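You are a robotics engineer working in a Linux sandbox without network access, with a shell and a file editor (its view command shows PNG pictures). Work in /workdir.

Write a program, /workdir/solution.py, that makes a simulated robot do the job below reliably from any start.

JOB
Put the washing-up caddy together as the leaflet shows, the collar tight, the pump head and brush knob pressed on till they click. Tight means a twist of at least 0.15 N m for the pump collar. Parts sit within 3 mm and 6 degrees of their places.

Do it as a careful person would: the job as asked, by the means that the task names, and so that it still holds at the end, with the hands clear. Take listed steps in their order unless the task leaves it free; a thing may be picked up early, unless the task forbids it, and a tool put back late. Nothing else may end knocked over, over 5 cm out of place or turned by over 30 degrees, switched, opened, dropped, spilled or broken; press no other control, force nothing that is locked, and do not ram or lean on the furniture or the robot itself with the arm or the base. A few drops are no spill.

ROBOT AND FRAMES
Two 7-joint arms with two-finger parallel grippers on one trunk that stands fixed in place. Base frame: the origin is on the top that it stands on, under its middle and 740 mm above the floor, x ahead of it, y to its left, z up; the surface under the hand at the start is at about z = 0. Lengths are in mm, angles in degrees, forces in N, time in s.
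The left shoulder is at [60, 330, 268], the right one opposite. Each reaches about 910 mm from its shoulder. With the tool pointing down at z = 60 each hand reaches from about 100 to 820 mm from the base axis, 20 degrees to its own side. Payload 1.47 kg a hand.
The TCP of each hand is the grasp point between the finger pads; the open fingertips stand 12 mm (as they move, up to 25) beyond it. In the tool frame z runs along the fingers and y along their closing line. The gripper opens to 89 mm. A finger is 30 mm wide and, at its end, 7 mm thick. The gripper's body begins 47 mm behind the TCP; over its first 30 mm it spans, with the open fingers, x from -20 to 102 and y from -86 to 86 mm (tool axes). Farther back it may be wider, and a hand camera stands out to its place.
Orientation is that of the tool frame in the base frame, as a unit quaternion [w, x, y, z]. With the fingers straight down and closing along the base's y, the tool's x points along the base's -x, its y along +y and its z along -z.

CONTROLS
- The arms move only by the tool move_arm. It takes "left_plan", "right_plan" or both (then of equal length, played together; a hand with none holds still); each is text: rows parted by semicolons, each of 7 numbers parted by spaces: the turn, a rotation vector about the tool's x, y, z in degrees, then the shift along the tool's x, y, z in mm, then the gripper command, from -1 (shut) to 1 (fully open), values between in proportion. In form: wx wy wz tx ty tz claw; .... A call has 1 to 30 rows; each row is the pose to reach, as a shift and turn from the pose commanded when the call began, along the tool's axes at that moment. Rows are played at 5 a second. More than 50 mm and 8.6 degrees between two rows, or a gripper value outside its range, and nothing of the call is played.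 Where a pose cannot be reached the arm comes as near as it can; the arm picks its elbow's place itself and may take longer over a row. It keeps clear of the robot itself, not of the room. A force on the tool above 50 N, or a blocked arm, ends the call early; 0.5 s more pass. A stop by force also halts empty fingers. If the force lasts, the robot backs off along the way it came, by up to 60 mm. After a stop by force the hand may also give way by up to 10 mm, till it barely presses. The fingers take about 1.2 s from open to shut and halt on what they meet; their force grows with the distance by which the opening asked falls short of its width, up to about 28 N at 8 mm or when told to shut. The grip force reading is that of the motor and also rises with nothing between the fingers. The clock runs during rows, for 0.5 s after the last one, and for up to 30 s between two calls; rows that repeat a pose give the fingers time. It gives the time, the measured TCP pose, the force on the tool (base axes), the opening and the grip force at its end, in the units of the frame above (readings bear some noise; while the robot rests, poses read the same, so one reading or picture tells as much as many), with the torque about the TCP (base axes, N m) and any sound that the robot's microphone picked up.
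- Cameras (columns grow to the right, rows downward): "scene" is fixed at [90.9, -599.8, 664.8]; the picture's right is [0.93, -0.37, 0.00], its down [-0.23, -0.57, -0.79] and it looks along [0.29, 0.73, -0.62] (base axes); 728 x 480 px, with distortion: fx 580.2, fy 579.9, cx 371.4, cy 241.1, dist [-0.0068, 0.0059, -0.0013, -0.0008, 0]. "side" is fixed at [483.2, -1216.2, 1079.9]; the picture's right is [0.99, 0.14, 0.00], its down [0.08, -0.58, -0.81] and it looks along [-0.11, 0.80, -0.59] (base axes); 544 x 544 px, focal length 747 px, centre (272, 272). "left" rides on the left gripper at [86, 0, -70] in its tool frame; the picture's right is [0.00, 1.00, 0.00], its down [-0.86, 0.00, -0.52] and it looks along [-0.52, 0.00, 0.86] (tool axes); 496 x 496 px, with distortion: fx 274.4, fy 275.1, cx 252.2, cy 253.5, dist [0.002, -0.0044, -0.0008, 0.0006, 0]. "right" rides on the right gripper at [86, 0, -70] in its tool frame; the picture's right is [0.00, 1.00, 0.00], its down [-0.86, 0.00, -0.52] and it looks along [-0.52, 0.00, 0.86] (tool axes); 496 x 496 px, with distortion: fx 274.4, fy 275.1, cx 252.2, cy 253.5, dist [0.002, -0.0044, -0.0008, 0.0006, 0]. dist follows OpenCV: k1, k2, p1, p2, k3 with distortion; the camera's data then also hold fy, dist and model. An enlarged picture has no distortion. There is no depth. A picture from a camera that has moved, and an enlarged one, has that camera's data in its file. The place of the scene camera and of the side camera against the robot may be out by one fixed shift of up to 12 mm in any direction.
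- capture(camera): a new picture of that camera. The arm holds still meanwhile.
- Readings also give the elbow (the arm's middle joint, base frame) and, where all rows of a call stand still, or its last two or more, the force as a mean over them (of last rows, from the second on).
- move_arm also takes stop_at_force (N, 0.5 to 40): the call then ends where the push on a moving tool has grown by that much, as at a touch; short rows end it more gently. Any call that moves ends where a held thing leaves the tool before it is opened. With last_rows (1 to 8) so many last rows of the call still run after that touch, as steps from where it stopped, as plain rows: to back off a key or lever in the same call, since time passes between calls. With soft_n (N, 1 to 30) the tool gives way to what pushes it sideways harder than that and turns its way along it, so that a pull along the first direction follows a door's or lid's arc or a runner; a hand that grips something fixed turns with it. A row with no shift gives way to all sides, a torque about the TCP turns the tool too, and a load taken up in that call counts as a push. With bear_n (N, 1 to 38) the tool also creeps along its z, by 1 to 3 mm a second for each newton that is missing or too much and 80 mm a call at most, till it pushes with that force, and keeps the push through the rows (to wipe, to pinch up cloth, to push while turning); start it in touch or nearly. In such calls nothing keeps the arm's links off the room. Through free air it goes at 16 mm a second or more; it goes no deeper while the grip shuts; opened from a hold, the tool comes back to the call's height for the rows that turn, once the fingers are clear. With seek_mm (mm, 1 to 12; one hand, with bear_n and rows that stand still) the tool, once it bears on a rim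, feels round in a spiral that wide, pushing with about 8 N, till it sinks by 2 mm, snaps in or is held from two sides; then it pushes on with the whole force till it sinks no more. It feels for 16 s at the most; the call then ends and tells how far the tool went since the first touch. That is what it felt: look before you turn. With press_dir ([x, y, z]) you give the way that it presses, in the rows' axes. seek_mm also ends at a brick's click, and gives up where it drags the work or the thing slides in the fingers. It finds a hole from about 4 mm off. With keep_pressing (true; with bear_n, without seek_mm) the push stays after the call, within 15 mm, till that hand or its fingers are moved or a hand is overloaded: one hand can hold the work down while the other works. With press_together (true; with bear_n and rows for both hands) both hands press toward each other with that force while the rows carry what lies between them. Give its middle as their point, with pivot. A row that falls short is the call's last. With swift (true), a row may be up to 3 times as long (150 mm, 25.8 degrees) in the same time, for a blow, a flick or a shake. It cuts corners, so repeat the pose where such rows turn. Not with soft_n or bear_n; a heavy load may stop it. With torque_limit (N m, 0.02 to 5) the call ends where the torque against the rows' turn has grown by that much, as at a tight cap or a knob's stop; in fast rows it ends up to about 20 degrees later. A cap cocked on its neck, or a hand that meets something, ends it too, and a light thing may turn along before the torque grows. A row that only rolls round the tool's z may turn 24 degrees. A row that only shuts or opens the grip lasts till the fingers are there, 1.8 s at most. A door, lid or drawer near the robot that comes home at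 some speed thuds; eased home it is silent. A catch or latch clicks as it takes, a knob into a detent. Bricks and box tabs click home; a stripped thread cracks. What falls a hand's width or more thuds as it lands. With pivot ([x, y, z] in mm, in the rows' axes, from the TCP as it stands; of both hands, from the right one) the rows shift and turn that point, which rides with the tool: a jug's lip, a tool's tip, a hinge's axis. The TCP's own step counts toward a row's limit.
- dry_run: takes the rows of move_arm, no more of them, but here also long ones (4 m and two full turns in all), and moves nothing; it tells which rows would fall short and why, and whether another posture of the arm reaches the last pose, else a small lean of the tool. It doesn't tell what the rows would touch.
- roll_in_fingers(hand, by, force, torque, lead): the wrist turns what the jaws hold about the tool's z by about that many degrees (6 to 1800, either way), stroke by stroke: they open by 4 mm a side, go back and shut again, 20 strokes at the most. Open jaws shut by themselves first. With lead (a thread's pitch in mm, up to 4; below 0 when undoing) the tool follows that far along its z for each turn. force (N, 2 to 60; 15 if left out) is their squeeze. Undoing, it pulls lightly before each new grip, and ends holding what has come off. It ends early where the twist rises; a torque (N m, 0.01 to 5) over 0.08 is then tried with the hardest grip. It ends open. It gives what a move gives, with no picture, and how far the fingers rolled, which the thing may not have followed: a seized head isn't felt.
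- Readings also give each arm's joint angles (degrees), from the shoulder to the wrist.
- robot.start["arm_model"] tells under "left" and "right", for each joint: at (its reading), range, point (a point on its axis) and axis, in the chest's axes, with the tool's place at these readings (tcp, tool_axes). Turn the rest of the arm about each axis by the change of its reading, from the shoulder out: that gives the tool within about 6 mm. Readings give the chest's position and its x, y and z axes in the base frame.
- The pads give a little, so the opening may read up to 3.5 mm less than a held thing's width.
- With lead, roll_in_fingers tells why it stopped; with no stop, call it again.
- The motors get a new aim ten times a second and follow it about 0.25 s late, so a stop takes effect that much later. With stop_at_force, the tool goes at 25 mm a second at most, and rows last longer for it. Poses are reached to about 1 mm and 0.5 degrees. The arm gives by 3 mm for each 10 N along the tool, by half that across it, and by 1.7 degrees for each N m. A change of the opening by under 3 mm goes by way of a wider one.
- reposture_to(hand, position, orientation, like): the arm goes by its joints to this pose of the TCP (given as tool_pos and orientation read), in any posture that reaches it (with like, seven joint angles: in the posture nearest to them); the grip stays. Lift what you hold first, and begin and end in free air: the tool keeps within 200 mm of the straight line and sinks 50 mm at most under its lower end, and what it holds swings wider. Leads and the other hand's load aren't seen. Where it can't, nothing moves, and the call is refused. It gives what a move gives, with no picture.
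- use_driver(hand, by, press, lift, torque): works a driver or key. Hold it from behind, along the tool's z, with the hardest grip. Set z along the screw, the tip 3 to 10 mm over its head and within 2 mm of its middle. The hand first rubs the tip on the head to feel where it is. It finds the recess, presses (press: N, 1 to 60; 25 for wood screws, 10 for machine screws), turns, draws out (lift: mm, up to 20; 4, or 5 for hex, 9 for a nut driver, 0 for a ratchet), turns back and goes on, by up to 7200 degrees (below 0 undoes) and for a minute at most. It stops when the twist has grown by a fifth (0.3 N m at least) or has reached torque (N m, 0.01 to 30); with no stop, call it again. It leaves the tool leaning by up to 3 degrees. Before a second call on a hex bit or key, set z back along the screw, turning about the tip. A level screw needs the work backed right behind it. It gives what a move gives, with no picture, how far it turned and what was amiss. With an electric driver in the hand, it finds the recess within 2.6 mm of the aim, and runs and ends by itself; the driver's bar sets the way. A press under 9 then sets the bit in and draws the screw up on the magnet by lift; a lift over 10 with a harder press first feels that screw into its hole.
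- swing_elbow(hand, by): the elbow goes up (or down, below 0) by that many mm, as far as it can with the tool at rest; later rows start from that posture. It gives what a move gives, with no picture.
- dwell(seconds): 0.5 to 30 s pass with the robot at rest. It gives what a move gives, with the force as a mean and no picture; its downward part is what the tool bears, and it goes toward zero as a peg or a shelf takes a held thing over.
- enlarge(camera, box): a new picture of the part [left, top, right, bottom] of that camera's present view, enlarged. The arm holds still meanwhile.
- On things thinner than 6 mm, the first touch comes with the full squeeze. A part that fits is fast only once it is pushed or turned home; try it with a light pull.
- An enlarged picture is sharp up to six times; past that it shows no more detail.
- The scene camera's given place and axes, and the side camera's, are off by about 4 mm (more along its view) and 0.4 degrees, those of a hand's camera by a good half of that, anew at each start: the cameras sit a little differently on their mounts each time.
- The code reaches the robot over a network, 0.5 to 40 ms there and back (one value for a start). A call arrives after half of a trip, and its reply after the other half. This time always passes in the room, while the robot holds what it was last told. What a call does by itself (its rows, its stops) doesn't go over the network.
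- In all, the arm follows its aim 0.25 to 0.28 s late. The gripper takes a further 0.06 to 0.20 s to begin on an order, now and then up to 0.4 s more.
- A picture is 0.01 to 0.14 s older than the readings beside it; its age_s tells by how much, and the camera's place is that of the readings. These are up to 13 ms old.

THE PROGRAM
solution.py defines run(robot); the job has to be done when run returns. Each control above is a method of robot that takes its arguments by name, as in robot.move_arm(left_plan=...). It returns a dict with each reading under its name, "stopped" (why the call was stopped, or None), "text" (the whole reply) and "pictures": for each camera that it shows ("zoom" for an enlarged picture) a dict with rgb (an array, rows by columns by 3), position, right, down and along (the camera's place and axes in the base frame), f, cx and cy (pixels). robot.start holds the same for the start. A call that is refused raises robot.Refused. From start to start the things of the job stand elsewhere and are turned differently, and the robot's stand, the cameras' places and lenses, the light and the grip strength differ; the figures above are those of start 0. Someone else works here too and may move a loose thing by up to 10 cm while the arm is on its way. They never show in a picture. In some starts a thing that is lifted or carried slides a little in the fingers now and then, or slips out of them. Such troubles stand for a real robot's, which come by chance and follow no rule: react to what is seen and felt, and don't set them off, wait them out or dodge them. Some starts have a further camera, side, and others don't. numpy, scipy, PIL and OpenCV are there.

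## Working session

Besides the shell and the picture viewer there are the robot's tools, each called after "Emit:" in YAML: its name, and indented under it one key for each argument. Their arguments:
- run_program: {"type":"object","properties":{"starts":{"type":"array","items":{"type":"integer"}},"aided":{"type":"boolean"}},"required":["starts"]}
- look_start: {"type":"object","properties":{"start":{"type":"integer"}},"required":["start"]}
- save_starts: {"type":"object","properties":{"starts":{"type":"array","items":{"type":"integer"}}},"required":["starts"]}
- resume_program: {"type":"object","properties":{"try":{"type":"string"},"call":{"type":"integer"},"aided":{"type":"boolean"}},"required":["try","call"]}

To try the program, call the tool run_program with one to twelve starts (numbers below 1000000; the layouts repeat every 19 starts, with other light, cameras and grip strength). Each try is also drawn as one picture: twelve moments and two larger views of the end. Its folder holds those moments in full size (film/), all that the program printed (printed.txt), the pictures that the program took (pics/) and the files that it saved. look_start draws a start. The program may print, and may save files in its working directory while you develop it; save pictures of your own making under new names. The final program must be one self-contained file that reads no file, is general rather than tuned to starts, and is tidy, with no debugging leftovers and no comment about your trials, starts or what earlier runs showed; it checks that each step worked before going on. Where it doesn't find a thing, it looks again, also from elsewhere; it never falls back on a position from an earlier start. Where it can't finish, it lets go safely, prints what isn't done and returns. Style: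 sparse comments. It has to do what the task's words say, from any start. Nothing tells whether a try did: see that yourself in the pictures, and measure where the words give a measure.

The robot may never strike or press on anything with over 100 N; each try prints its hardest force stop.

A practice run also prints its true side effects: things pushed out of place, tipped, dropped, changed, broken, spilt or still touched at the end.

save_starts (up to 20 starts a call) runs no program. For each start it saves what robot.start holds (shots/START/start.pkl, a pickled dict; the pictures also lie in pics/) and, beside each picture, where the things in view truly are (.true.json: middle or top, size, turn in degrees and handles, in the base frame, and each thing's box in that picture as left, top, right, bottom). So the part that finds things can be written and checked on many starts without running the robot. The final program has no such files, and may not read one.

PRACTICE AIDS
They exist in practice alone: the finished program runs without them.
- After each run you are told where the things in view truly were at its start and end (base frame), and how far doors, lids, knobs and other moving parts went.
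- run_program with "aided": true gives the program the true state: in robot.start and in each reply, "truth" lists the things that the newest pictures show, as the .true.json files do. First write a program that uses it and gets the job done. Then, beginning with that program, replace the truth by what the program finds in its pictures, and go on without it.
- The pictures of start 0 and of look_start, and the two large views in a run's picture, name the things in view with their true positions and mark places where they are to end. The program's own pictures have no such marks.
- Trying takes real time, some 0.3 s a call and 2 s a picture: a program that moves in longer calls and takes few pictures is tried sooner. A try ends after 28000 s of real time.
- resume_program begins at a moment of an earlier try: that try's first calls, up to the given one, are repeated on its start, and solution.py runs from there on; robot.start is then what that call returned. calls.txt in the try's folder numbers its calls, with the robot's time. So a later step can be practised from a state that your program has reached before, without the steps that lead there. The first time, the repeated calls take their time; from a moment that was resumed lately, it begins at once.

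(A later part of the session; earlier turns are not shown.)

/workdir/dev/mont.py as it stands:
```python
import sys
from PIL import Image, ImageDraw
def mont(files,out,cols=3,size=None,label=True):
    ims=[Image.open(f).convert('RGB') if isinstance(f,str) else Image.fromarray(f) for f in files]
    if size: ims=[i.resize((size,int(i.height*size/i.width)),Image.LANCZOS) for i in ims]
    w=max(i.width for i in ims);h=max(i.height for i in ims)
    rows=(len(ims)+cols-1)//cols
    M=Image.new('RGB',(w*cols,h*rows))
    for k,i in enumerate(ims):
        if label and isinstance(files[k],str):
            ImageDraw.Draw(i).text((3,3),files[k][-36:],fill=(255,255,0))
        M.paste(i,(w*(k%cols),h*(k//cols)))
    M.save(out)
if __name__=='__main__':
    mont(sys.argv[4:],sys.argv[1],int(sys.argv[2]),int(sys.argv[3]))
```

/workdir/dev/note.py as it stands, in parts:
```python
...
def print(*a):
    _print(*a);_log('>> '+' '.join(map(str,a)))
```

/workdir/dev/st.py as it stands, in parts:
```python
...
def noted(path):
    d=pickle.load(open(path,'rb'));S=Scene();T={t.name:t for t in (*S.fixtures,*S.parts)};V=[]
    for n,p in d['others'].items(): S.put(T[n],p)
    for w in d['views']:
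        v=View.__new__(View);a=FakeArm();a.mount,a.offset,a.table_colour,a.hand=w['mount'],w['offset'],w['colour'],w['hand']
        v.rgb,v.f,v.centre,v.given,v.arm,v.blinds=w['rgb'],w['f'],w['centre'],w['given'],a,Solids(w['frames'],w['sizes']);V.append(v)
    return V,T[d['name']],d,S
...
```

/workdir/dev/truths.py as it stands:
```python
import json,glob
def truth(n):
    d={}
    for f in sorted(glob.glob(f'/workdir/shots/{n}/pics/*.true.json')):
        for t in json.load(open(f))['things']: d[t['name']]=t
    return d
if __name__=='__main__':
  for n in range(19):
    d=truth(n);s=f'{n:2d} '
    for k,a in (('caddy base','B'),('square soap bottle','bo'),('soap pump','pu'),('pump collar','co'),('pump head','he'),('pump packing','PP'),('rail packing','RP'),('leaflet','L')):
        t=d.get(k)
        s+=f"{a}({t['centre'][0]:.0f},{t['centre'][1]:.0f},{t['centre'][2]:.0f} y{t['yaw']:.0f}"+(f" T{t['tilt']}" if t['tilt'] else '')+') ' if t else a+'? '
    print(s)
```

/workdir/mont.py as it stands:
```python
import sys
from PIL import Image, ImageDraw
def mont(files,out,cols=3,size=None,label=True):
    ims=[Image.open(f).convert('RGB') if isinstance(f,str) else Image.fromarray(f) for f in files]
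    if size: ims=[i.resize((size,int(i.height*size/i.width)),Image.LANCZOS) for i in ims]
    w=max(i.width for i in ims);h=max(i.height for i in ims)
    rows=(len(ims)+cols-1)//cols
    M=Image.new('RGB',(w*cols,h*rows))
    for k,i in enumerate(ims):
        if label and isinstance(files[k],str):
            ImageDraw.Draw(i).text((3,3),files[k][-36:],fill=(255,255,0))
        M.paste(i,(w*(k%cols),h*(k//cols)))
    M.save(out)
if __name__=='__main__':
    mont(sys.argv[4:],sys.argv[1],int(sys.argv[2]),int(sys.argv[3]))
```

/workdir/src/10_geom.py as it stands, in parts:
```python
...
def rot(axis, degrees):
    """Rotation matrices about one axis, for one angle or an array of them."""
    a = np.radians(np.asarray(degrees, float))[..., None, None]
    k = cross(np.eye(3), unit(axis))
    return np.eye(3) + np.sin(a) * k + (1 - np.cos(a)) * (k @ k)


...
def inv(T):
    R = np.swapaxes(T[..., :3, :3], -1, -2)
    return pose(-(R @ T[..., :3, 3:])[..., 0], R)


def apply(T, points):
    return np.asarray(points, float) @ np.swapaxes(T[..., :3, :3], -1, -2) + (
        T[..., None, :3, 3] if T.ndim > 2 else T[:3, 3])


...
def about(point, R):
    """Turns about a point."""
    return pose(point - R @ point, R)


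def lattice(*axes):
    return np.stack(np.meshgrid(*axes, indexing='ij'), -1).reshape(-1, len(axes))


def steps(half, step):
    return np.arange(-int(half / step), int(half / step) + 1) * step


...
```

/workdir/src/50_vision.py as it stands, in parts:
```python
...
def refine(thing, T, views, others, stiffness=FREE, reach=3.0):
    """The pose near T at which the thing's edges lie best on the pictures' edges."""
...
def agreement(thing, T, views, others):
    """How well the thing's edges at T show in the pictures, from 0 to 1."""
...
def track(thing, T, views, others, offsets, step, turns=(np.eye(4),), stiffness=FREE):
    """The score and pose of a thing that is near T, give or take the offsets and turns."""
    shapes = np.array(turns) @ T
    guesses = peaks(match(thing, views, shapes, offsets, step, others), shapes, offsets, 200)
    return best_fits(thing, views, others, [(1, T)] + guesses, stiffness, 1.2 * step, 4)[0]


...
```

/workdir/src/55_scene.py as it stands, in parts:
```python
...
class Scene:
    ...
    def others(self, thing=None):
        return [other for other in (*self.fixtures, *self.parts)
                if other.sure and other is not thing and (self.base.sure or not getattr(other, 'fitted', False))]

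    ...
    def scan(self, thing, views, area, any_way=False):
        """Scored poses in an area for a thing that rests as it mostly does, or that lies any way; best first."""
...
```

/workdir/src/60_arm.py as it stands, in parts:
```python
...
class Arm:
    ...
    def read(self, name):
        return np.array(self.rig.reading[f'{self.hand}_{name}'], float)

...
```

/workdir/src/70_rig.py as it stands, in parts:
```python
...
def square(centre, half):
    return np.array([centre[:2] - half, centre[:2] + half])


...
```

```bash
cd /workdir; cat src/80_job.py; cat build.sh dev/note.py dev/st.py dev/sub.py
```

```text
# ---------------------------------------------------------------- the job

TIGHT = 0.25
PECKS = np.vstack([np.zeros((2, 3)), rot(Z, np.arange(6) * 137) @ X * np.linspace(0.7, 1.5, 6)[:, None]])


class Job(Rig):
    def planner(self, part):
        return Planner(self, part, self.scene.seat(part) @ part.twins)

    @staticmethod
    def come_near(reach):
        """Brings a hand to the start of its straight way in."""
        arm = reach.arm
        arm.other.park()
        if not arm.part:
            arm.grip(reach.opening)
        if not arm.travel(reach.posture, reach.before):
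            arm.shunned = np.vstack([arm.shunned, reach.posture])
            raise Trouble(f'the {arm.hand} arm finds no way to its work')

    def close_on(self, reach, T):
        """Brings the open fingers round the part, which is at T, and shuts them."""
        arm, tool = reach.arm, T @ reach.grasp.tool
        arm.go(backed(tool, 32), 12)
        arm.feel_to(tool, 4)
        arm.grip(0)
        if abs(arm.width - reach.grasp.width) > min(4, reach.grasp.width / 2):
            arm.grip(reach.opening)
            raise Trouble('the fingers did not close on the part')

    def take(self, part, reach):
        """Takes hold of a part that lies still, after a last look at it."""
        arm, planned = reach.arm, part.pose
        self.come_near(reach)
        view = arm.picture(part.middle, 2 * part.mesh.radius + 30)
        score, T = track(part, planned, [view], self.scene.others(part), lattice(steps(5, 1.25), steps(5, 1.25), [0]), 1.25,
                         about(part.middle, rot(Z, steps(6, 3))), RESTING)
        note('take', part, score, T, views=[view])
        part.sure = False
        if score < SEEN:
            raise Trouble(f'the {part.name} is not where it was')
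        part.pose = part.nearest_twin(T, planned)
        off, turned = gap(part.pose @ reach.grasp.tool, planned @ reach.grasp.tool)
        if off > 3 + min(self.setbacks, 3) or turned > 5:
            part.sure = True
            raise Trouble(f'the {part.name} lies differently')
        self.close_on(reach, part.pose)

    def pick(self, part):
        planner = self.planner(part)
        reach = planner.direct() or planner.indirect()
        if not reach:
            part.sure = False
            raise Trouble(f'there is no way to grasp the {part.name}')
        note('pick', part, reach.grasp.cost, reach.before, reach=reach)
        self.take(part, reach)
        arm = reach.arm
        arm.hold(part, reach.grasp)
        arm.go(way_out(arm.load(), shifted(arm.aim, 40 * Z), planner.things + planner.cloths), 6)

    def measure_grasp(self, arm, views):
        """Finds how the part sits in the fingers now."""
        part, tool, others = arm.part, arm.tool, self.scene.others()
        expected, pads = tool @ arm.grasp, apply(tool, (tip_reach(arm.width) - 8) * Z)
        stiffness = FREE.copy()
        stiffness[3:, 3:] += 400 * part.flat * (np.eye(3) - np.outer(tool[:3, 1], tool[:3, 1]))
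        spins = steps(20 * (part.period == 360), 5)
        for slide, step, swings, rolls in ((3, 1.0, steps(6, 3), [0]), (16, 2.0, steps(42, 6), steps(20 * (not part.flat), 10))):
            turns = about(pads, (rot(tool[:3, 1], swings)[:, None] @ rot(tool[:3, 2], rolls)).reshape(-1, 3, 3))
            if step < 2:
                turns = (turns[:, None] @ expected @ turn(Z, spins) @ inv(expected)).reshape(-1, 4, 4)
            offsets = lattice(steps(slide, step), steps(2, step), steps(slide, step)) @ tool[:3, :3].T
            score, T = track(part, expected, views, others, offsets, step, turns, stiffness)
            if score > PLAIN:
                break
        note('in hand', part, score, T, views=views, was=expected)
        if score > SEEN:
            arm.grasp = inv(tool) @ part.nearest_twin(T, expected)
        return score > SEEN

    def hand_over(self, giver):
        part, taker = giver.part, giver.other
        taker.park()
        posture, reach = self.planner(part).meeting(giver, giver.held)
        if not reach or not giver.travel(posture):
            return False
        note('hand over', part, reach.grasp.cost, reach.before, reach=reach)
        planned = giver.grasp
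        self.come_near(reach)
        middle = apply(giver.tool @ planned, part.mesh.middle)
        if not self.measure_grasp(giver, [arm.picture(middle, 2 * part.mesh.radius + 40) for arm in self.arms]):
            return False
        off, turned = gap(planned @ reach.grasp.tool, giver.grasp @ reach.grasp.tool)
        if off > 3 or turned > 4:
            raise Trouble(f'the {part.name} has shifted in the fingers')
        self.close_on(reach, giver.tool @ giver.grasp)
        giver.let_go(min(giver.held_width + 14, 89))
        taker.hold(part, reach.grasp)
        giver.go(backed(giver.aim, 60), 8)
        return True

    def put_down(self, arm):
        """Lays what the hand holds on a free spot of the table."""
        part, load = arm.part, arm.load()
        spots = lattice(np.arange(180, 500, 30), steps(480, 30), [0])
        spots = spots[drum(part.mesh.radius + 30, 1, 100).at(pose(spots)).clearance(self.scene.solids() + self.scene.cloths) > 0]
        spots = spots[np.argsort(length(spots - [300, 200 * arm.side, 0]))[:6]]
        down = rot(Z, np.arange(0, 360, 45)) @ DOWN
        depth = max(tip_reach(arm.width), apply(arm.grasp, part.mesh.vertices)[:, 2].max())
        goals = pose(spots[:, None] + (depth + 5) * Z, down).reshape(-1, 4, 4) @ arm.grasp
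        reach = Planner(self, part, goals).placing(arm, arm.held)
        if not reach:
            raise Trouble(f'there is no room to put the {part.name} down')
        self.come_near(reach)
        arm.press(shifted(reach.grasp.tool, -12 * Z), 5, 4)
        arm.let_go(min(arm.held_width + 20, 89))
        arm.go(backed(arm.aim, STANDOFF), 10)

    def watch(self, arm, part, lift):
        """Pictures from both hands of a part that is that far over its seat, and of what is under it."""
        middle = apply(self.scene.seat(part), (part.entry + lift) / 2 * Z)
        size = max(2 * part.mesh.radius + 40, part.entry + lift + 50, 110 * (part.parent is self.scene.base))
        return [each.picture(middle + 0.3 * part.mesh.middle[2] * Z, size) for each in (arm, arm.other)]

    def aim(self, arm):
        """Measures the part in the hand and what it goes into; gives the tool's pose with the part in its seat."""
        part, scene = arm.part, self.scene
        parent, views = part.parent, self.watch(arm, part, part.entry + HOVER)
        part.pose, part.sure = arm.tool @ arm.grasp, True
        score, T = track(parent, parent.pose, views, scene.others(parent), lattice(steps(4, 1), steps(4, 1), [0]), 1.0,
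                         stiffness=RESTING + np.diag([0, 0, 0, 0, 0, 60]))
        part.sure = False
        note('parent', parent, score, T, views=views, was=parent.pose)
        self.doubts = 0 if score > SEEN else self.doubts + 1
        if self.doubts:
            if self.doubts % 2 or parent is scene.base:
                scene.base.sure = False
            else:
                self.verify(parent)
            raise Trouble(f'the {parent.name} is not where it was')
        scene.put(parent, parent.nearest_twin(T, parent.pose))
        if self.measure_grasp(arm, views):
            return part.nearest_twin(scene.seat(part), arm.tool @ arm.grasp) @ inv(arm.grasp)
        return None

    @staticmethod
    def insert(arm, tool):
        """Lowers the held part into its seat and pushes it home. Tells whether it went in."""
        part = arm.part

        def short():
            return arm.tool[2, 3] - tool[2, 3]

        arm.feel_to(shifted(tool, (part.entry + 5) * Z), 4)
        for count, spot in enumerate(shifted(tool, PECKS)):
            if count:
                arm.move(shifted(spot, (short() + 1) * Z), 2)
            arm.press(shifted(spot, -4 * Z), 2, 4)
            note('lowered', part, short(), arm.tool, was=tool)
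            stuck = not part.fast if part.clicks else 1 < short() < part.snug - 2
            if stuck and part.push:
                arm.push(short(), part.push)
                note('pushed', part, short(), arm.tool, was=tool)
            if part.fast or short() < part.snug / 2:
                return True
        return False

    def oversee(self, arm, tool):
        """Brings the free hand's camera to where it sees the held part over its seat."""
        part, helper, seat = arm.part, arm.other, self.scene.seat(arm.part)
        points = np.vstack([outer_points(part, shifted(seat, lift * Z)) for lift in (part.entry, part.entry + HOVER)])
        points = points[points[:, 2] < seat[2, 3] + part.entry + HOVER + 25]
        work = (tool, backed(tool, STANDOFF), shifted(arm.tool, 60 * Z))
        spare = joined(arm.body(arm.chain.follow(arm.joints, T)) for T in work).grown(8)
        helper.grip(89)
        if not self.look(helper, points, [part.parent], [apply(arm.tool, CAMERA[:3, 3])], elevation=33, spare=spare):
            helper.park()

    def place(self, arm, reach):
        part, tool = arm.part, reach.grasp.tool
        self.come_near(reach)
        for attempt in range(3):
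            arm.feel_to(shifted(tool, (part.entry + HOVER) * Z), 6)
            if attempt == 0:
                self.oversee(arm, tool)
            planned, tool = tool, self.aim(arm)
            if tool is None:
                self.withdraw(arm)
                return self.put_down(arm)
            if np.greater(gap(tool, planned), (4, 4)).any():
                return self.withdraw(arm)
            if self.insert(arm, tool):
                arm.let_go(reach.opening)
                arm.go(backed(arm.aim, STANDOFF), 8)
                self.verify(part, self.watch(arm, part, 0))
                return self.verify(part) if self.need(part) == self.pick else None
        raise Trouble(f'the {part.name} does not go in')

    def verify(self, part, views=None):
        """Notes how a part lies in its seat."""
        part.fitted = part.sure = False
        size = 2 * part.mesh.radius + 40
        views = views or self.inspect(outer_points(part, part.pose), size, [part], elevation=40, distance=max(200, size))
        score, T = self.scene.on_seat(part, views)
        note('verify', part, score, T, views=views, was=self.scene.seat(part))
        if score < SEEN:
            raise Trouble(f'the {part.name} is not in its seat')
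        self.scene.put(part, T)

    def take_from_above(self, part):
        """Grips a seated part about its axis, to turn it."""
        upright = next(grasp for grasp in grasps(part) if grasp.tool[2, 2] < -0.999 and length(grasp.tool[:2, 3]) < 0.1
                       and grasp.tool[2, 3] - tip_reach(grasp.width) > 2.5)
        part.pose = pose(part.pose[:3, 3], rot(Z, heading(part.pose[:3, 0])))
        reach = min(self.planner(part).picks(upright, self.arms), key=lambda reach: reach.cost, default=None)
        if not reach:
            raise Trouble(f'neither hand reaches the {part.name}')
        self.take(part, reach)
        return reach.arm

    def leave(self, arm, part):
        arm.grip(part.holds[0][0] + 20)
        arm.go(backed(arm.aim, STANDOFF), 10)
        self.verify(part)

    def tighten(self, collar):
        arm = self.take_from_above(collar)
        start = arm.tool[2, 3]
        for _ in range(3):
            reply = arm.call(None, 'roll_in_fingers', hand=arm.hand, by=720, force=15, torque=TIGHT, lead=3)
            note('rolled', collar, start - arm.tool[2, 3], arm.tool, text=reply['stopped'])
            if reply['stopped']:
                break
        collar.pose = shifted(collar.pose, (arm.tool[2, 3] - start) * Z)
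        collar.fast = 'torque' in str(reply['stopped'])
        self.leave(arm, collar)

    def press_home(self, part):
        """Turns a part that is on its stem the right way, and presses it down."""
        arm = self.take_from_above(part)
        _, over, _, askew = self.misfit(part)
        if abs(askew) > 2:
            change = about(part.pose[:3, 3], rot(Z, np.clip(-askew, -60, 60)))
            arm.move(change @ arm.aim, 6, torque_limit=0.3)
            note('turned', part, askew, arm.tool, text=str(self.reading['stopped']) + str(arm.read('torque')))
        if over > 1 or not part.fast:
            arm.push(over, 30)
            note('pushed', part, over, arm.tool)
        part.fast = True
        self.leave(arm, part)

    def withdraw(self, arm):
        obstacles = self.obstacles(arm)
        if arm.load().at(arm.tool).clearance(obstacles) < MARGIN:
            ways = (Z,) if arm.part else (-arm.tool[:3, 2], Z)
            arm.move(way_out(arm.load(), arm.tool, obstacles, ways), 8)

    def misfit(self, part):
        """How far a part is beside and over its place, how far it leans, and how far it is turned."""
        seat = self.scene.seat(part)
        T = part.nearest_twin(part.pose, seat)
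        off = inv(seat) @ T
        return length(off[:2, 3]), off[2, 3] + part.thread, angle(off[:3, 2], Z), heading(off[:3, 0])

    def carry(self, arm):
        reach = arm.firm and self.planner(arm.part).placing(arm, arm.held)
        if reach:
            self.place(arm, reach)
        elif not self.hand_over(arm):
            self.withdraw(arm.other)
            self.put_down(arm)

    def need(self, part):
        """The step that a part needs next if no hand holds it."""
        beside, over, lean, askew = self.misfit(part)
        on = beside < 7 and lean < 6 and over < 2.4 + part.thread + part.clicks * part.entry
        if on and part.thread and not (part.fast and over < 2.4):
            return self.tighten
        if on and part.clicks and not (part.fast and over < 1.8 and abs(askew) < 4):
            return self.press_home
        return self.scene.fit if on and abs(askew) < 5 else self.pick

    def advance(self):
        """Does the next thing that brings the first unfitted part toward its seat."""
        scene = self.scene
        part = next(part for part in scene.parts if not part.fitted)
        holder = next((arm for arm in self.arms if arm.part), None)
        held = holder and holder.part
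        missing = [thing for thing in (scene.base, *scene.parts) if not thing.sure and thing is not held]
        if missing:
            self.locate(missing[0])
        elif part is held:
            self.carry(holder)
        elif held and self.need(part) != scene.fit:
            self.put_down(holder)
        else:
            self.need(part)(part)

    def persist(self, action, done, tries):
        self.setbacks = 0
        for _ in range(tries):
            if done():
                return True
            try:
                action()
            except (Trouble, self.robot.Refused) as trouble:
                print(f'Trying again: {trouble}')
                self.setbacks += 1
                self.recover()
        return done()

    def recover(self):
        for arm in sorted(2 * self.arms, key=lambda arm: arm.part is not None):
            try:
                self.withdraw(arm)
            except (Trouble, self.robot.Refused) as trouble:
                print(f'While drawing back: {trouble}')

    def fit(self, part):
        return self.persist(self.advance, lambda: part.fitted, 24)

    def assemble(self):
        """Fits the parts in their order, and sees at the end that those pressed on have stayed on."""
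        parts = self.scene.parts
        if self.persist(self.take_stock, lambda: parts[-1].sure, 3) and all(map(self.fit, parts)):
            for part in parts:
                if part.clicks:
                    self.persist(lambda: self.verify(part), lambda: False, 1)
                    self.fit(part)

    def finish(self):
        self.recover()
        for thing in (*self.scene.fixtures, *self.scene.parts):
            thing.sure = thing.pose is not None and all(arm.part is not thing for arm in self.arms)
        for arm in self.arms:
            self.persist(lambda: self.put_down(arm), lambda: not arm.part, 2)
        for arm in self.arms:
            self.persist(arm.park, lambda: arm.parked, 2)


def run(robot):
    job = Job(robot)
    try:
        job.assemble()
    except (Lost, Trouble, robot.Refused) as reason:
        print(f'Stopping: {reason}')
    job.finish()
    missing = [part.name for part in job.scene.parts if not part.fitted]
    print(f'Not done: {", ".join(missing)}' if missing else 'The caddy is put together.')
#!/bin/sh
# build.sh [state.pkl]: debug build, optionally resuming from a saved state
cd /workdir && cat src/*.py dev/note.py > solution.py
[ -n "$1" ] && python -c "
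import base64,zlib,sys
print('_STATE=pickle.loads(zlib.decompress(base64.b64decode(%r)))'%base64.b64encode(zlib.compress(open('$1','rb').read())).decode())" >> solution.py
python -c "import ast;ast.parse(open('solution.py').read())"


import pickle,time,base64,zlib
np.set_printoptions(precision=1,suppress=True,linewidth=170)
_N=[0];_T0=time.time();_JOB=[None];_STATE=None
def _log(s): open('notes.txt','a').write(s+'\n')
def note(tag,thing=None,score=None,T=None,views=None,was=None,reach=None,text=None):
    job=_JOB[0]
    if not isinstance(thing,Thing): _log(f'# c{job.calls} {tag} {thing} {score} {T}');return
    s=f'#{_N[0]} c{job.calls} {time.time()-_T0:.0f}s {tag} {thing.name} {score:.2f}'
    if T is not None:
        if was is not None:
            if views: T=thing.nearest_twin(T,was)
            s+=f' d{T[:3,3]-was[:3,3]} r{rotvec(T[:3,:3]@was[:3,:3].T)}'
        else: s+=f' {T[:3,3]} z{np.round(T[:3,2]*100).astype(int)} x{heading(T[:3,0]):.0f}'
    if reach: s+=f' {reach.arm.hand} w{reach.grasp.width} tilt{angle(reach.grasp.tool[:3,2],-Z):.0f} c{reach.cost:.0f}'
    if text: s+=' '+text[:80]
    if tag in('lowered','felt','pushed'): s+=' '+' '.join(l[:60] for l in job.reading['text'].split('\n') if 'heard' in l)
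    if tag=='calibrated': s+=str([np.r_[a.mount[:3,3],10*rotvec(a.mount[:3,:3])] for a in job.arms])
    _log(s)
    if views:
        pickle.dump(dict(tag=tag,name=thing.name,T=T,was=was,score=score,others={o.name:o.pose for o in job.scene.others(thing)},views=[dict(rgb=v.rgb,f=v.f,centre=v.centre,given=v.given,mount=v.arm.mount,offset=v.arm.offset,colour=v.arm.table_colour,frames=v.blinds.frames,sizes=v.blinds.sizes,hand=v.arm.hand) for v in views]),open(f'n{_N[0]}.pkl','wb'))
    _N[0]+=1
_PLAIN=(type(None),bool,int,float,str,np.ndarray,np.floating,np.bool_)
def _plain(o): return {k:v for k,v in vars(o).items() if isinstance(v,_PLAIN) or (isinstance(v,list) and all(isinstance(x,_PLAIN) for x in v) and k not in('rests','holds'))}
def _dump(job):
    S=job.scene;start=dict(job.start0);start['pictures']={h:{**start['pictures'][h],'rgb':np.zeros((len(start['pictures'][h]['rgb']),1))} for h in HANDS}
    return dict(start=start,reading={k:v for k,v in job.reading.items() if k!='pictures'},job={k:v for k,v in _plain(job).items()},
        things={t.name:{k:v for k,v in _plain(t).items() if k in('pose','sure','fitted','fast','clicked','tries')} for t in (*S.fixtures,*S.parts)},cloths=(S.cloths.frames,S.cloths.sizes),
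        arms=[(_plain(a),a.part and a.part.name) for a in job.arms])
def _load(job,st):
    S=job.scene;T={t.name:t for t in (*S.fixtures,*S.parts)}
    for n,d in st['things'].items(): vars(T[n]).update(d)
    S.cloths=Solids(*st['cloths']);vars(job).update(st['job']);job.reading=st['reading']
    for a,(d,p) in zip(job.arms,st['arms']): a.aim=a.tool;vars(a).update(d);a.part=T.get(p)
_init,_call,_advance,_stock,_recover=Rig.__init__,Rig.call,Job.advance,Rig.take_stock,Job.recover
def _i(self,robot):
    self.calls=0;_JOB[0]=self
    if _STATE:
        class R: start=_STATE['start']
        _init(self,R);self.robot=robot
    else: _init(self,robot)
    self.start0=self.reading
def _c(self,control,**k):
    r=_call(self,control,**k);self.calls+=1
    extra=[l[:150] for l in r['text'].split('\n') if 'heard' in l or 'reach' in l]
    if [e for e in extra if 'snap' not in e] or (r['stopped'] and 'stop_at_force' not in k): _log(f'   c{self.calls} {control} {str(r["stopped"])[:100]} {extra}')
    open('trace.txt','a').write(f'c{self.calls} {control} '+' '.join(f'{a}={np.round(b,0) if isinstance(b,list) else b}' for a,b in k.items() if 'plan' not in a and a not in('orientation','position'))+''.join(f' | {h[0]} {r[h+"_tool_pos"]} w{r[h+"_width"]} F{r[h+"_force"]}' for h in HANDS if h+'_tool_pos' in r and (k.get('hand')==h or h+'_plan' in k))+(f' STOP {r["stopped"][:60]}' if r['stopped'] else '')+'\n')
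    return r
def _a(self): pickle.dump(_dump(self),open(f's{self.calls}.pkl','wb'));return _advance(self)
def _r(self): pickle.dump(_dump(self),open(f's{self.calls}.pkl','wb'));return _recover(self)
def _s(self):
    if _STATE and not self.calibrated: _load(self,_STATE);self.calibrated=True
    else: _stock(self)
Rig.__init__,Rig.call,Job.advance,Rig.take_stock,Job.recover=_i,_c,_a,_s,_r
_print=print
def print(*a):
    _print(*a);_log('>> '+' '.join(map(str,a)))
# offline access to saved states: job=state('runs/.../s123.pkl'); views,d=noted('runs/.../n12.pkl')
exec(open('/workdir/dev/env.py').read())
for f in sorted(glob.glob('/workdir/src/[6-9]*.py')): exec(compile(open(f).read(),f,'exec'))
exec(open('/workdir/dev/note.py').read().split('_init,_call,')[0])
def note(*a,**k): pass
def state(path):
    st=pickle.load(open(path,'rb'))
    class R: start=st['start']
    job=Job(R);_load(job,st);return job
def setq(job,a,q):
    T=a.chain.forward(q);job.reading=dict(job.reading);job.reading[a.hand+'_joint angles']=q;job.reading[a.hand+'_tool_pos']=T[:3,3];job.reading[a.hand+'_orientation']=np.roll(Rotation.from_matrix(T[:3,:3]).as_quat(),1)
def noted(path):
    d=pickle.load(open(path,'rb'));S=Scene();T={t.name:t for t in (*S.fixtures,*S.parts)};V=[]
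    for n,p in d['others'].items(): S.put(T[n],p)
    for w in d['views']:
        v=View.__new__(View);a=FakeArm();a.mount,a.offset,a.table_colour,a.hand=w['mount'],w['offset'],w['colour'],w['hand']
        v.rgb,v.f,v.centre,v.given,v.arm,v.blinds=w['rgb'],w['f'],w['centre'],w['given'],a,Solids(w['frames'],w['sizes']);V.append(v)
    return V,T[d['name']],d,S
def show(r): return f'{r.arm.hand[0]} w{r.grasp.width} o{r.opening:.0f} g{r.grasp.cost:.0f} c{r.cost:.0f} z{r.before[:3,2]} q{r.posture.round()}' if r else None
if __name__=='__main__' and len(sys.argv)>2 and sys.argv[0].endswith('st.py'):
    run_=(glob.glob(f'/workdir/runs/{sys.argv[1]}')+glob.glob(f'/workdir/runs/{sys.argv[1]}*'))[0];ims=[]
    for k in sys.argv[2:]:
        V,th,d,S=noted(f'{run_}/n{k}.pkl')
        ims+=[draw(v,th,d['T'],others=S.others(th)) if d['T'] is not None else v.rgb for v in V]
    mont(ims,'/workdir/v/n.png',min(4,len(ims)),400 if len(ims)>2 else None)
def sub(f,a,b,n=1):
    s=open(f).read();assert s.count(a)>=1,(f,a);open(f,'w').write(s.replace(a,b) if n==0 else s.replace(a,b,n))
```

```bash
cd /workdir; cat dev/env.py | head -60; grep -n "confirm\|search\|pick\|>>" runs/029_start7/notes.txt | head -50; cat dev/t12.py
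```

```text
import sys,json,glob,pickle,time,os
sys.path.insert(0,'/workdir')
for f in sorted(glob.glob('/workdir/src/[1-5]*.py')): exec(compile(open(f).read(),f,'exec'))
from mont import mont
exec(open('/workdir/dev/truths.py').read().split("if __name__")[0])
np.set_printoptions(precision=2,suppress=True,linewidth=170)
NAMES={'base':'caddy base','leaflet':'leaflet','pump packing':'pump packing','rail packing':'rail packing','bottle':'square soap bottle','pump':'soap pump','collar':'pump collar','pump head':'pump head','grate':'sponge grate','brush head':'brush head','knob':'brush knob','rail':'cloth rail'}
class FakeArm:
    def __init__(s): s.mount=np.eye(4);s.offset=np.eye(4);s.table_colour=None
def survey(n):
    LOG,start=pickle.load(open(f'/workdir/runs/016_start{n}/log.pkl','rb'))
    arms={h:FakeArm() for h in HANDS}
    V=[View(l['pic'],arms[l['hand']],joined((drum(64,0,14)+drum(50,0,300)).at(pose([60,y,0])) for y in(330,-330))) for l in LOG]
    for h,a in arms.items(): a.table_colour=np.median(np.concatenate([v.colours()[::8,::8].reshape(-1,3) for v in V if v.arm is a]),0)
    return V
def draw(v,thing,T,im=None,col=(255,0,255),others=(),sc=1):
    if im is None: im=cv2.resize(v.rgb,None,fx=sc,fy=sc,interpolation=cv2.INTER_CUBIC)
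    P,D=v.contour(thing,T,int(500),others)
    for x,y in (v.project(apply(T,P))[0]+0.5)*sc-0.5: cv2.circle(im,(int(x*16),int(y*16)),7,col,-1,cv2.LINE_AA,4)
    return im
1:#0 c31 50s search leaflet 0.82 [594.1 -80.    0. ] z[  0   0 100] x-90
2:#1 c31 52s search base 0.56 [353.6  25.8  -0. ] z[  0   0 100] x-105
4:#3 c52 94s search pump packing 0.70 [370.  269.3  -0. ] z[  0   0 100] x-86
5:#4 c52 99s search rail packing 0.75 [ 308.1 -213.6    0. ] z[  0   0 100] x94
6:#5 c52 114s search bottle 0.40 [515.4 331.8   0. ] z[  0   0 100] x52
7:#6 c59 136s confirm bottle 0.71 [524.5 340.5  85.3] z[-21 -24 -95] x-132
8:#7 c59 145s search pump 0.59 [427.8 232.9  18. ] z[  0   0 100] x1
9:#8 c59 153s search collar 0.80 [361.4 276.6  14. ] z[  0   0 100] x-1
10:#9 c59 170s search pump head 0.70 [228.5 334.2   0. ] z[  0   0 100] x-177
11:#10 c59 175s search grate 0.77 [ 243.4 -218.4   24. ] z[  0   0 100] x94
12:#11 c59 179s search brush head 0.60 [ 319.8 -172.5   24. ] z[  0   0 100] x-2
13:#12 c59 182s search knob 0.57 [ 339.2 -236.4   24. ] z[  0   0 100] x1
14:#13 c59 183s search rail 0.73 [ 387.9 -207.7    4. ] z[  0   0 100] x5
15:>> Trying again: there is no way to grasp the bottle
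16:#14 c64 213s search bottle 0.34 [526.1 343.2  -0. ] z[  0   0 100] x54
17:#15 c69 227s confirm bottle 0.69 [524.5 341.1  84.8] z[-21 -25 -94] x-131
18:>> Trying again: there is no way to grasp the bottle
19:#16 c77 250s search bottle 0.28 [525.3 338.    0. ] z[  0   0 100] x44
20:#17 c84 270s confirm bottle 0.68 [524.7 339.8  85.7] z[-21 -24 -95] x-131
21:>> Trying again: there is no way to grasp the bottle
22:#18 c88 285s search bottle 0.44 [524.2 340.8  -0. ] z[  0   0 100] x47
23:#19 c93 299s confirm bottle 0.70 [524.5 341.   84.8] z[-21 -25 -95] x-131
24:>> Trying again: there is no way to grasp the bottle
25:#20 c98 315s search bottle 0.35 [523.5 340.1  -0. ] z[  0   0 100] x48
26:#21 c102 330s confirm bottle 0.68 [524.7 340.7  84.7] z[-21 -25 -95] x-131
27:>> Trying again: there is no way to grasp the bottle
28:#22 c108 350s search bottle 0.28 [526.9 343.1   0. ] z[  0   0 100] x41
29:#23 c112 365s confirm bottle 0.70 [524.3 340.9  84.7] z[-20 -25 -95] x-131
30:>> Trying again: there is no way to grasp the bottle
31:#24 c117 379s search bottle 0.28 [526.7 342.9   0. ] z[  0   0 100] x39
32:#25 c122 396s confirm bottle 0.70 [524.8 340.7  85.3] z[-21 -25 -95] x-131
33:>> Trying again: there is no way to grasp the bottle
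34:#26 c128 412s search bottle 0.32 [526.5 342.8  -0. ] z[  0   0 100] x49
35:#27 c133 428s confirm bottle 0.68 [525.1 340.9  84.3] z[-22 -25 -94] x-131
36:>> Trying again: there is no way to grasp the bottle
37:#28 c137 440s search bottle 0.42 [525.8 341.4   0. ] z[  0   0 100] x50
38:#29 c143 456s confirm bottle 0.68 [524.5 341.   84.8] z[-21 -25 -95] x-131
39:>> Trying again: there is no way to grasp the bottle
40:#30 c147 467s search bottle 0.39 [524.7 339.3   0. ] z[  0   0 100] x50
41:#31 c151 480s confirm bottle 0.68 [524.  340.6  85.4] z[-20 -25 -95] x-130
42:>> Trying again: there is no way to grasp the bottle
43:#32 c156 494s search bottle 0.29 [527.1 342.9   0. ] z[  0   0 100] x53
44:#33 c161 506s confirm bottle 0.70 [524.4 339.7  85.7] z[-21 -23 -95] x-131
45:>> Trying again: there is no way to grasp the bottle
46:#34 c166 520s search bottle 0.40 [523.6 341.1   0. ] z[  0   0 100] x51
47:#35 c171 532s confirm bottle 0.71 [524.8 340.   85.5] z[-21 -24 -95] x-131
48:>> Trying again: there is no way to grasp the bottle
49:#36 c175 542s search bottle 0.44 [525.  341.3   0. ] z[  0   0 100] x50
50:#37 c180 556s confirm bottle 0.74 [524.5 340.   85.7] z[-21 -24 -95] x-131
51:>> Not done: bottle, pump, collar, pump head, grate, brush head, knob, rail
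# offline planner test on true layouts
exec(open('/workdir/dev/env.py').read())
for f in sorted(glob.glob('/workdir/src/[6-8]*.py')): exec(compile(open(f).read(),f,'exec'))
def note(*a,**k): pass
def true_pose(th,t):
    c=np.array(t['centre'],float);R=rot(Z,t['yaw'])
    if t['tilt']==180: R=R@rot(X,180)
    return pose(c-R@th.mesh.middle,R)
def offline(n):
    class R: start=pickle.load(open(f'/workdir/shots/{n%19}/start.pkl','rb'))
    job=Job(R);S=job.scene;t=truth(n%19)
    for a in job.arms: setq(job,a,a.home)
    for th in (*S.fixtures,*S.parts):
        if NAMES[th.name] in t: S.put(th,true_pose(th,t[NAMES[th.name]]))
    if os.path.exists(f'/workdir/runs/016_start{n}'):
        V=survey(n);S.find_cloths(V)
        for th in S.parts:
            tr=t.get(NAMES[th.name])
            if tr and tr['tilt'] not in(0,1,180):
                th.sure=False;f=S.scan(th,V,square(np.array(tr['centre']),15),any_way=tr['tilt']!=90)[0];S.put(th,f[1]);print('  ',th.name,'tilt',angle(f[1][:3,2],Z),f[0])
    return job
def setq(job,a,q):
    T=a.chain.forward(q);job.reading=dict(job.reading);job.reading[a.hand+'_joint angles']=q;job.reading[a.hand+'_tool_pos']=T[:3,3];job.reading[a.hand+'_orientation']=np.roll(Rotation.from_matrix(T[:3,:3]).as_quat(),1)
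def show(r): return f"{r.arm.hand[0]} w{r.grasp.width} o{r.opening:.0f} g{r.grasp.cost:.0f} c{r.cost:.0f} z{r.before[:3,2]} q{r.posture.round().astype(int)}" if r else None
if __name__=='__main__':
  for n in map(int,sys.argv[1:]):
    job=offline(n);S=job.scene;print('start',n)
    for part in S.parts[:int(os.environ.get('N',8))]:
        if not part.sure: continue
        t0=time.time();P=job.planner(part);r=P.direct();s='direct'
        if not r: r=P.indirect();s='INDIRECT'
        s=f'  {part.name:10s} {len(grasps(part))} {s} {show(r)} tcp{r.grasp.tool[:3,3] if r else None}'
        if r:
            a=r.arm;job.reading[a.hand+'_width']=r.grasp.width;a.part=part;a.grasp=inv(r.grasp.tool);a.held_width=r.grasp.width;a.firm=r.grasp.firm;part.sure=False
            pl=a.firm and P.placing(a,a.held)
            if pl: s+=f' | {show(pl)}'
            else:
                q,m=P.meeting(a,a.held);s+=f'\n       meet {show(m)} '+(f'{m.before[:3,3]} tcp{m.grasp.tool[:3,3]}' if m else '')
            a.part=None;job.reading[a.hand+'_width']=89
        part.pose=S.seat(part);part.sure=True;S.fit(part)
        print(s,f'{time.time()-t0:.1f}s')
```

```bash
cd /workdir; cat runs/029_start12/notes.txt | cut -c1-220 | head -70; cat dev/t26.py dev/t27.py
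```

```text
#0 c30 46s search leaflet 0.82 [ 538.9 -129.2    0. ] z[  0   0 100] x-93
#1 c30 48s search base 0.59 [213.7 -78.8   0. ] z[  0   0 100] x-45
#2 c54 89s calibrated base 0.19 [215.2 -76.2   0. ] z[  0   0 100] x-45[array([-1.2, -1.7,  1.5, -0.5,  2. , -0.2]), array([ 0.2,  2.6, -3.4, -0.4, -0.6, -0.7])]
#3 c54 95s search pump packing 0.71 [296.4 173.6  -0. ] z[  0   0 100] x-91
#4 c54 99s search rail packing 0.76 [ 291.  -316.2   -0. ] z[  0   0 100] x92
#5 c54 111s search bottle 0.76 [176.2 266.2  25.7] z[-87 -49   0] x-68
#6 c54 118s search pump 0.63 [350.2 132.5  18. ] z[  0   0 100] x-2
#7 c54 124s search collar 0.77 [229.1  96.8  14. ] z[  0   0 100] x1
#8 c54 139s search pump head 0.67 [278.5 295.3  23. ] z[   0    0 -100] x96
#9 c54 147s search grate 0.74 [ 230.9 -349.3   24. ] z[  0   0 100] x90
#10 c54 156s search brush head 0.67 [ 304.2 -275.6   24. ] z[  0   0 100] x2
#11 c54 162s search knob 0.58 [ 333.1 -357.6   24. ] z[  0   0 100] x1
#12 c54 166s search rail 0.79 [ 370.6 -313.3    4. ] z[  0   0 100] x2
#13 c54 171s pick bottle 25.07 [ 53.7 196.9  69.2] z[ 75  43 -50] x29 left w51.4 tilt30 c56
#14 c65 206s take bottle 0.66 [176.6 266.5  25.7] z[-87 -49   0] x-15
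   c67 move_arm None ["left hand out of reach, approached as far as the arm can: row 3 (row 3: the arm would meet the robot's body; short by 5.0 mm and 0.0 degrees)"]
>> Trying again: the left hand met something on its way
>> Trying again: the left arm finds no way back
>> Trying again: the left arm finds no way back
>> Trying again: the left arm finds no way back
>> Trying again: the left arm finds no way back
>> Trying again: the left arm finds no way back
>> Trying again: the left arm finds no way back
>> Trying again: the left arm finds no way back
>> Trying again: the left arm finds no way back
>> Trying again: the left arm finds no way back
>> Trying again: the left arm finds no way back
>> Trying again: the left arm finds no way back
>> Trying again: the left arm finds no way back
>> Trying again: the left arm finds no way back
>> Trying again: the left arm finds no way back
>> Trying again: the left arm finds no way back
>> Trying again: the left arm finds no way back
>> Trying again: the left arm finds no way back
>> Trying again: the left arm finds no way back
>> Trying again: the left arm finds no way back
>> Trying again: the left arm finds no way back
>> Trying again: the left arm finds no way back
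>> Trying again: the left arm finds no way back
>> Trying again: the left arm finds no way back
>> Trying again: the left arm finds no way back
>> Trying again: the left arm finds no way back
>> Not done: bottle, pump, collar, pump head, grate, brush head, knob, rail
exec(open('/workdir/dev/st.py').read())
job=state('/workdir/runs/028_start12/s58.pkl');S=job.scene
r=job.planner(S.parts[0]).direct();a=r.arm;O=job.obstacles(a)
for k in range(5):
    t0=time.time();w=a.route(r.posture,O);print(None if w is None else np.c_[w,a.chain.forward(w)[:,:3,3]].round(),time.time()-t0)
job=state('/workdir/runs/027_start10/s235.pkl');a=job.arms[1];h=a.other
setq(job,a,np.array([27,-5,44,126,4,58,-108.]))
for k in range(4):
    t0=time.time();w=h.route(h.home,job.obstacles(h));print(None if w is None else np.c_[w,h.chain.forward(w)[:,:3,3]].round(),time.time()-t0)
exec(open('/workdir/dev/st.py').read())
job=state('/workdir/runs/029_start12/s67.pkl');S=job.scene;a=job.arms[0]
print(a.joints,a.tool[:3,3],a.width)
def rep(a):
    L=a.chain.links(a.joints)
    hs=a.load().at(a.tool)
    for nm,col in (('own',a.column),('other',a.other.column),('stand',STAND),('otherbody',a.other.body())):
        print(nm,'hand',[round(float(Solids(hs.frames[i:i+1],hs.sizes[i:i+1]).clearance(col,99))) for i in range(len(hs.sizes))],{i:round(float(s.at(L[i]).clearance(col,99))) for i,s in a.links.items()})
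rep(a)
job=state('/workdir/runs/029_start12/s68.pkl');S=job.scene;a=job.arms[0]
print(a.joints,a.tool[:3,3],a.clearance(a.joints,job.obstacles(a)));rep(a)
job=state(sorted(glob.glob('/workdir/runs/029_start18/s6*.pkl'))[0]);a=job.arms[1];print(a.joints,a.tool[:3,3])
for dz in(0,):rep(a)
```

```bash
cd /workdir; cat > dev/t28.py <<'EOF'
exec(open('/workdir/dev/st.py').read())
CUBE=Rotation.create_group('O').as_matrix()
for f in sys.argv[1:]:
    V,th,d,S=noted(f);T=d['T'];others=S.others(th);t0=time.time()
    turns=T@about(th.mesh.middle,CUBE)@inv(T)
    sc,T2=track(th,T,V,others,lattice(*3*[steps(15,3)]),3,turns)
    print(f,th.name,round(d['score'],2),round(sc,2),T[:3,3],T[:3,2],T2[:3,3],T2[:3,2],round(time.time()-t0,1))
EOF
python dev/t28.py runs/029_start7/n{6,15,17,19,21,23,25,27}.pkl; grep -H confirm runs/02[6-9]*/notes.txt | grep -v start7 | cut -c1-150
```

```text
runs/029_start7/n6.pkl bottle 0.71 0.75 [524.5 340.5  85.3] [-0.2 -0.2 -0.9] [524.5 340.5  85.3] [-0.2 -0.2 -0.9] 0.3
runs/029_start7/n15.pkl bottle 0.69 0.73 [524.5 341.1  84.8] [-0.2 -0.3 -0.9] [524.5 341.1  84.8] [-0.2 -0.3 -0.9] 0.3
runs/029_start7/n17.pkl bottle 0.68 0.72 [524.7 339.8  85.7] [-0.2 -0.2 -0.9] [524.7 339.8  85.7] [-0.2 -0.2 -0.9] 0.3
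runs/029_start7/n19.pkl bottle 0.7 0.74 [524.5 341.   84.8] [-0.2 -0.2 -0.9] [524.5 341.   84.8] [-0.2 -0.2 -0.9] 0.3
runs/029_start7/n21.pkl bottle 0.68 0.71 [524.7 340.7  84.7] [-0.2 -0.2 -0.9] [524.3 340.9  84.4] [-0.2 -0.3 -0.9] 0.3
runs/029_start7/n23.pkl bottle 0.7 0.74 [524.3 340.9  84.7] [-0.2 -0.2 -0.9] [524.3 340.9  84.7] [-0.2 -0.3 -0.9] 0.3
runs/029_start7/n25.pkl bottle 0.7 0.74 [524.8 340.7  85.3] [-0.2 -0.2 -0.9] [524.8 340.7  85.2] [-0.2 -0.2 -0.9] 0.3
runs/029_start7/n27.pkl bottle 0.68 0.72 [525.1 340.9  84.3] [-0.2 -0.2 -0.9] [525.  340.9  84.2] [-0.2 -0.2 -0.9] 0.3
runs/027_start0/notes.txt:#8 c64 208s confirm collar 0.69 [400.9 410.8  10. ] z[-1 62 78] x-79
runs/027_start0/notes.txt:#38 c167 692s confirm collar 0.27 [229.2 -14.1  64.9] z[ 72  63 -28] x47
runs/027_start0/notes.txt:#40 c175 709s confirm collar 0.15 [201.    9.2  11.2] z[-61 -37 -70] x-148
runs/027_start0/notes.txt:#42 c180 723s confirm collar 0.24 [312.9  24.9  26.9] z[ 61  54 -58] x33
runs/027_start0/notes.txt:#44 c186 735s confirm collar 0.30 [286.7  77.4  19.6] z[-61 -65  46] x49
runs/027_start0/notes.txt:#46 c236 841s confirm collar 0.77 [271.   15.7  95.9] z[  0   0 100] x128
runs/027_start0/notes.txt:#50 c255 891s confirm pump head 0.70 [215.3 499.2   0.9] z[  0   0 100] x-103
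runs/027_start1/notes.txt:#36 c149 599s confirm collar 0.78 [293.3  -3.1  94.8] z[  0   0 100] x-169
runs/027_start2/notes.txt:#52 c207 798s confirm base 0.66 [330.2 -12.1  -0. ] z[  0   0 100] x-87
runs/027_start2/notes.txt:#55 c227 856s confirm base 0.57 [330.2 -12.    0. ] z[  0   0 100] x-87
runs/027_start2/notes.txt:#58 c249 938s confirm base 0.58 [330.3 -12.4   0. ] z[  0   0 100] x-87
runs/027_start2/notes.txt:#61 c270 1004s confirm base 0.59 [330.1 -12.3   0. ] z[  0   0 100] x-87
runs/027_start2/notes.txt:#64 c291 1071s confirm base 0.58 [330.5 -12.5   0. ] z[  0   0 100] x-87
runs/027_start2/notes.txt:#67 c310 1120s confirm base 0.58 [330.6 -12.2   0. ] z[  0   0 100] x-87
runs/027_start2/notes.txt:#70 c331 1184s confirm base 0.62 [330.  -11.6  -0. ] z[  0   0 100] x-87
runs/027_start2/notes.txt:#73 c354 1236s confirm base 0.60 [330.7 -12.    0. ] z[  0   0 100] x-87
runs/027_start2/notes.txt:#76 c375 1287s confirm base 0.61 [330.8 -12.1  -0. ] z[  0   0 100] x-87
runs/027_start2/notes.txt:#79 c397 1338s confirm base 0.57 [330.7 -12.3   0. ] z[  0   0 100] x-87
runs/027_start2/notes.txt:#82 c422 1390s confirm base 0.56 [330.5 -12.    0. ] z[  0   0 100] x-87
runs/028_start6/notes.txt:#6 c59 125s confirm bottle 0.70 [154.5 411.3   7.2] z[-11  27  95] x-67
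runs/029_start18/notes.txt:#50 c210 689s confirm grate 0.67 [ 215.1 -228.7   24. ] z[  0   0 100] x88
```

```bash
cd /workdir; python dev/st.py 029_start7 6 15; grep -i "bottle" runs/029_start7/*.txt | grep -v notes | head -5 | cut -c1-300; python - <<'EOF'
exec(open('/workdir/dev/env.py').read())
print(truth(7)['square soap bottle'])
EOF
```

```text
runs/029_start7/printed.txt:Trying again: there is no way to grasp the bottle
runs/029_start7/printed.txt:Trying again: there is no way to grasp the bottle
runs/029_start7/printed.txt:Trying again: there is no way to grasp the bottle
runs/029_start7/printed.txt:Trying again: there is no way to grasp the bottle
runs/029_start7/printed.txt:Trying again: there is no way to grasp the bottle
{'name': 'square soap bottle', 'centre': [518.0, 332.0, 53.0], 'size': [52.0, 52.0, 96.0], 'yaw': -41.0, 'tilt': 18, 'foot_top_z': [-1.0, 107.0], 'box': [249, 201, 287, 258]}
```

View /workdir/v/n.png

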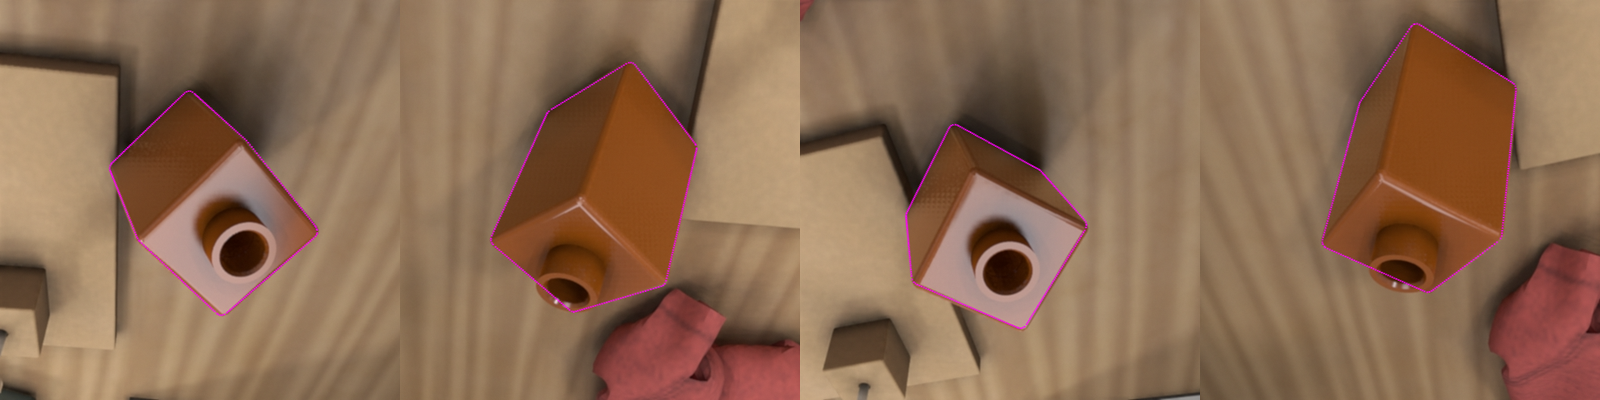

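```bash
cd /workdir; cat > dev/t28.py <<'EOF'
exec(open('/workdir/dev/st.py').read())
for f in sys.argv[1:]:
    V,th,d,S=noted(f);T=d['T'];others=S.others(th);t0=time.time()
    T2=refine(th,T@about(41*Z,rot(X,180)),V,others)
    print(f,th.name,round(agreement(th,T,V,others),2),round(agreement(th,T2,V,others),2),apply(T,th.mesh.vertices)[:,2].min(),apply(T2,th.mesh.vertices)[:,2].min())
    for s,T3 in S.scan(th,V,square(apply(T2,th.mark),16),any_way=True): print('   ',round(s,2),T3[:3,3],T3[:3,2],apply(T3,th.mesh.vertices)[:,2].min().round(1))
EOF
python dev/t28.py runs/029_start7/n{6,15,17,19}.pkl
```

```text
runs/029_start7/n6.pkl bottle 0.75 0.71 -9.458539031024813 0.40522384793301836
    0.75 [524.4 340.5  85.3] [-0.2 -0.2 -0.9] -9.5
    0.75 [524.4 340.5  85.3] [-0.2 -0.2 -0.9] -9.5
    0.71 [507.6 320.7   7.8] [0.2 0.2 0.9] 0.4
    0.71 [507.6 320.7   7.8] [0.2 0.2 0.9] 0.4
runs/029_start7/n15.pkl bottle 0.73 0.68 -9.80434927229824 0.5739897220803645
    0.73 [524.5 341.1  84.8] [-0.2 -0.3 -0.9] -9.8
    0.73 [524.5 341.1  84.8] [-0.2 -0.3 -0.9] -9.8
    0.68 [507.7 320.5   7.9] [0.2 0.2 0.9] 0.6
    0.67 [507.6 320.4   7.2] [0.2 0.3 0.9] -0.5
runs/029_start7/n17.pkl bottle 0.72 0.69 -9.163572271599492 0.5031135939189388
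    0.72 [524.7 339.8  85.7] [-0.2 -0.2 -0.9] -9.2
    0.71 [524.9 341.3  84.6] [-0.2 -0.3 -0.9] -9.8
    0.69 [507.6 320.3   7.9] [0.2 0.2 0.9] 0.5
    0.66 [507.5 320.3   7. ] [0.2 0.3 0.9] -0.8
runs/029_start7/n19.pkl bottle 0.74 0.7 -9.830373758036515 0.5185846843005217
    0.74 [524.5 341.   84.8] [-0.2 -0.2 -0.9] -9.8
    0.74 [524.5 341.   84.8] [-0.2 -0.2 -0.9] -9.8
    0.7 [507.4 320.7   7.9] [0.2 0.2 0.9] 0.5
    0.69 [507.4 320.7   7.9] [0.2 0.2 0.9] 0.5
```

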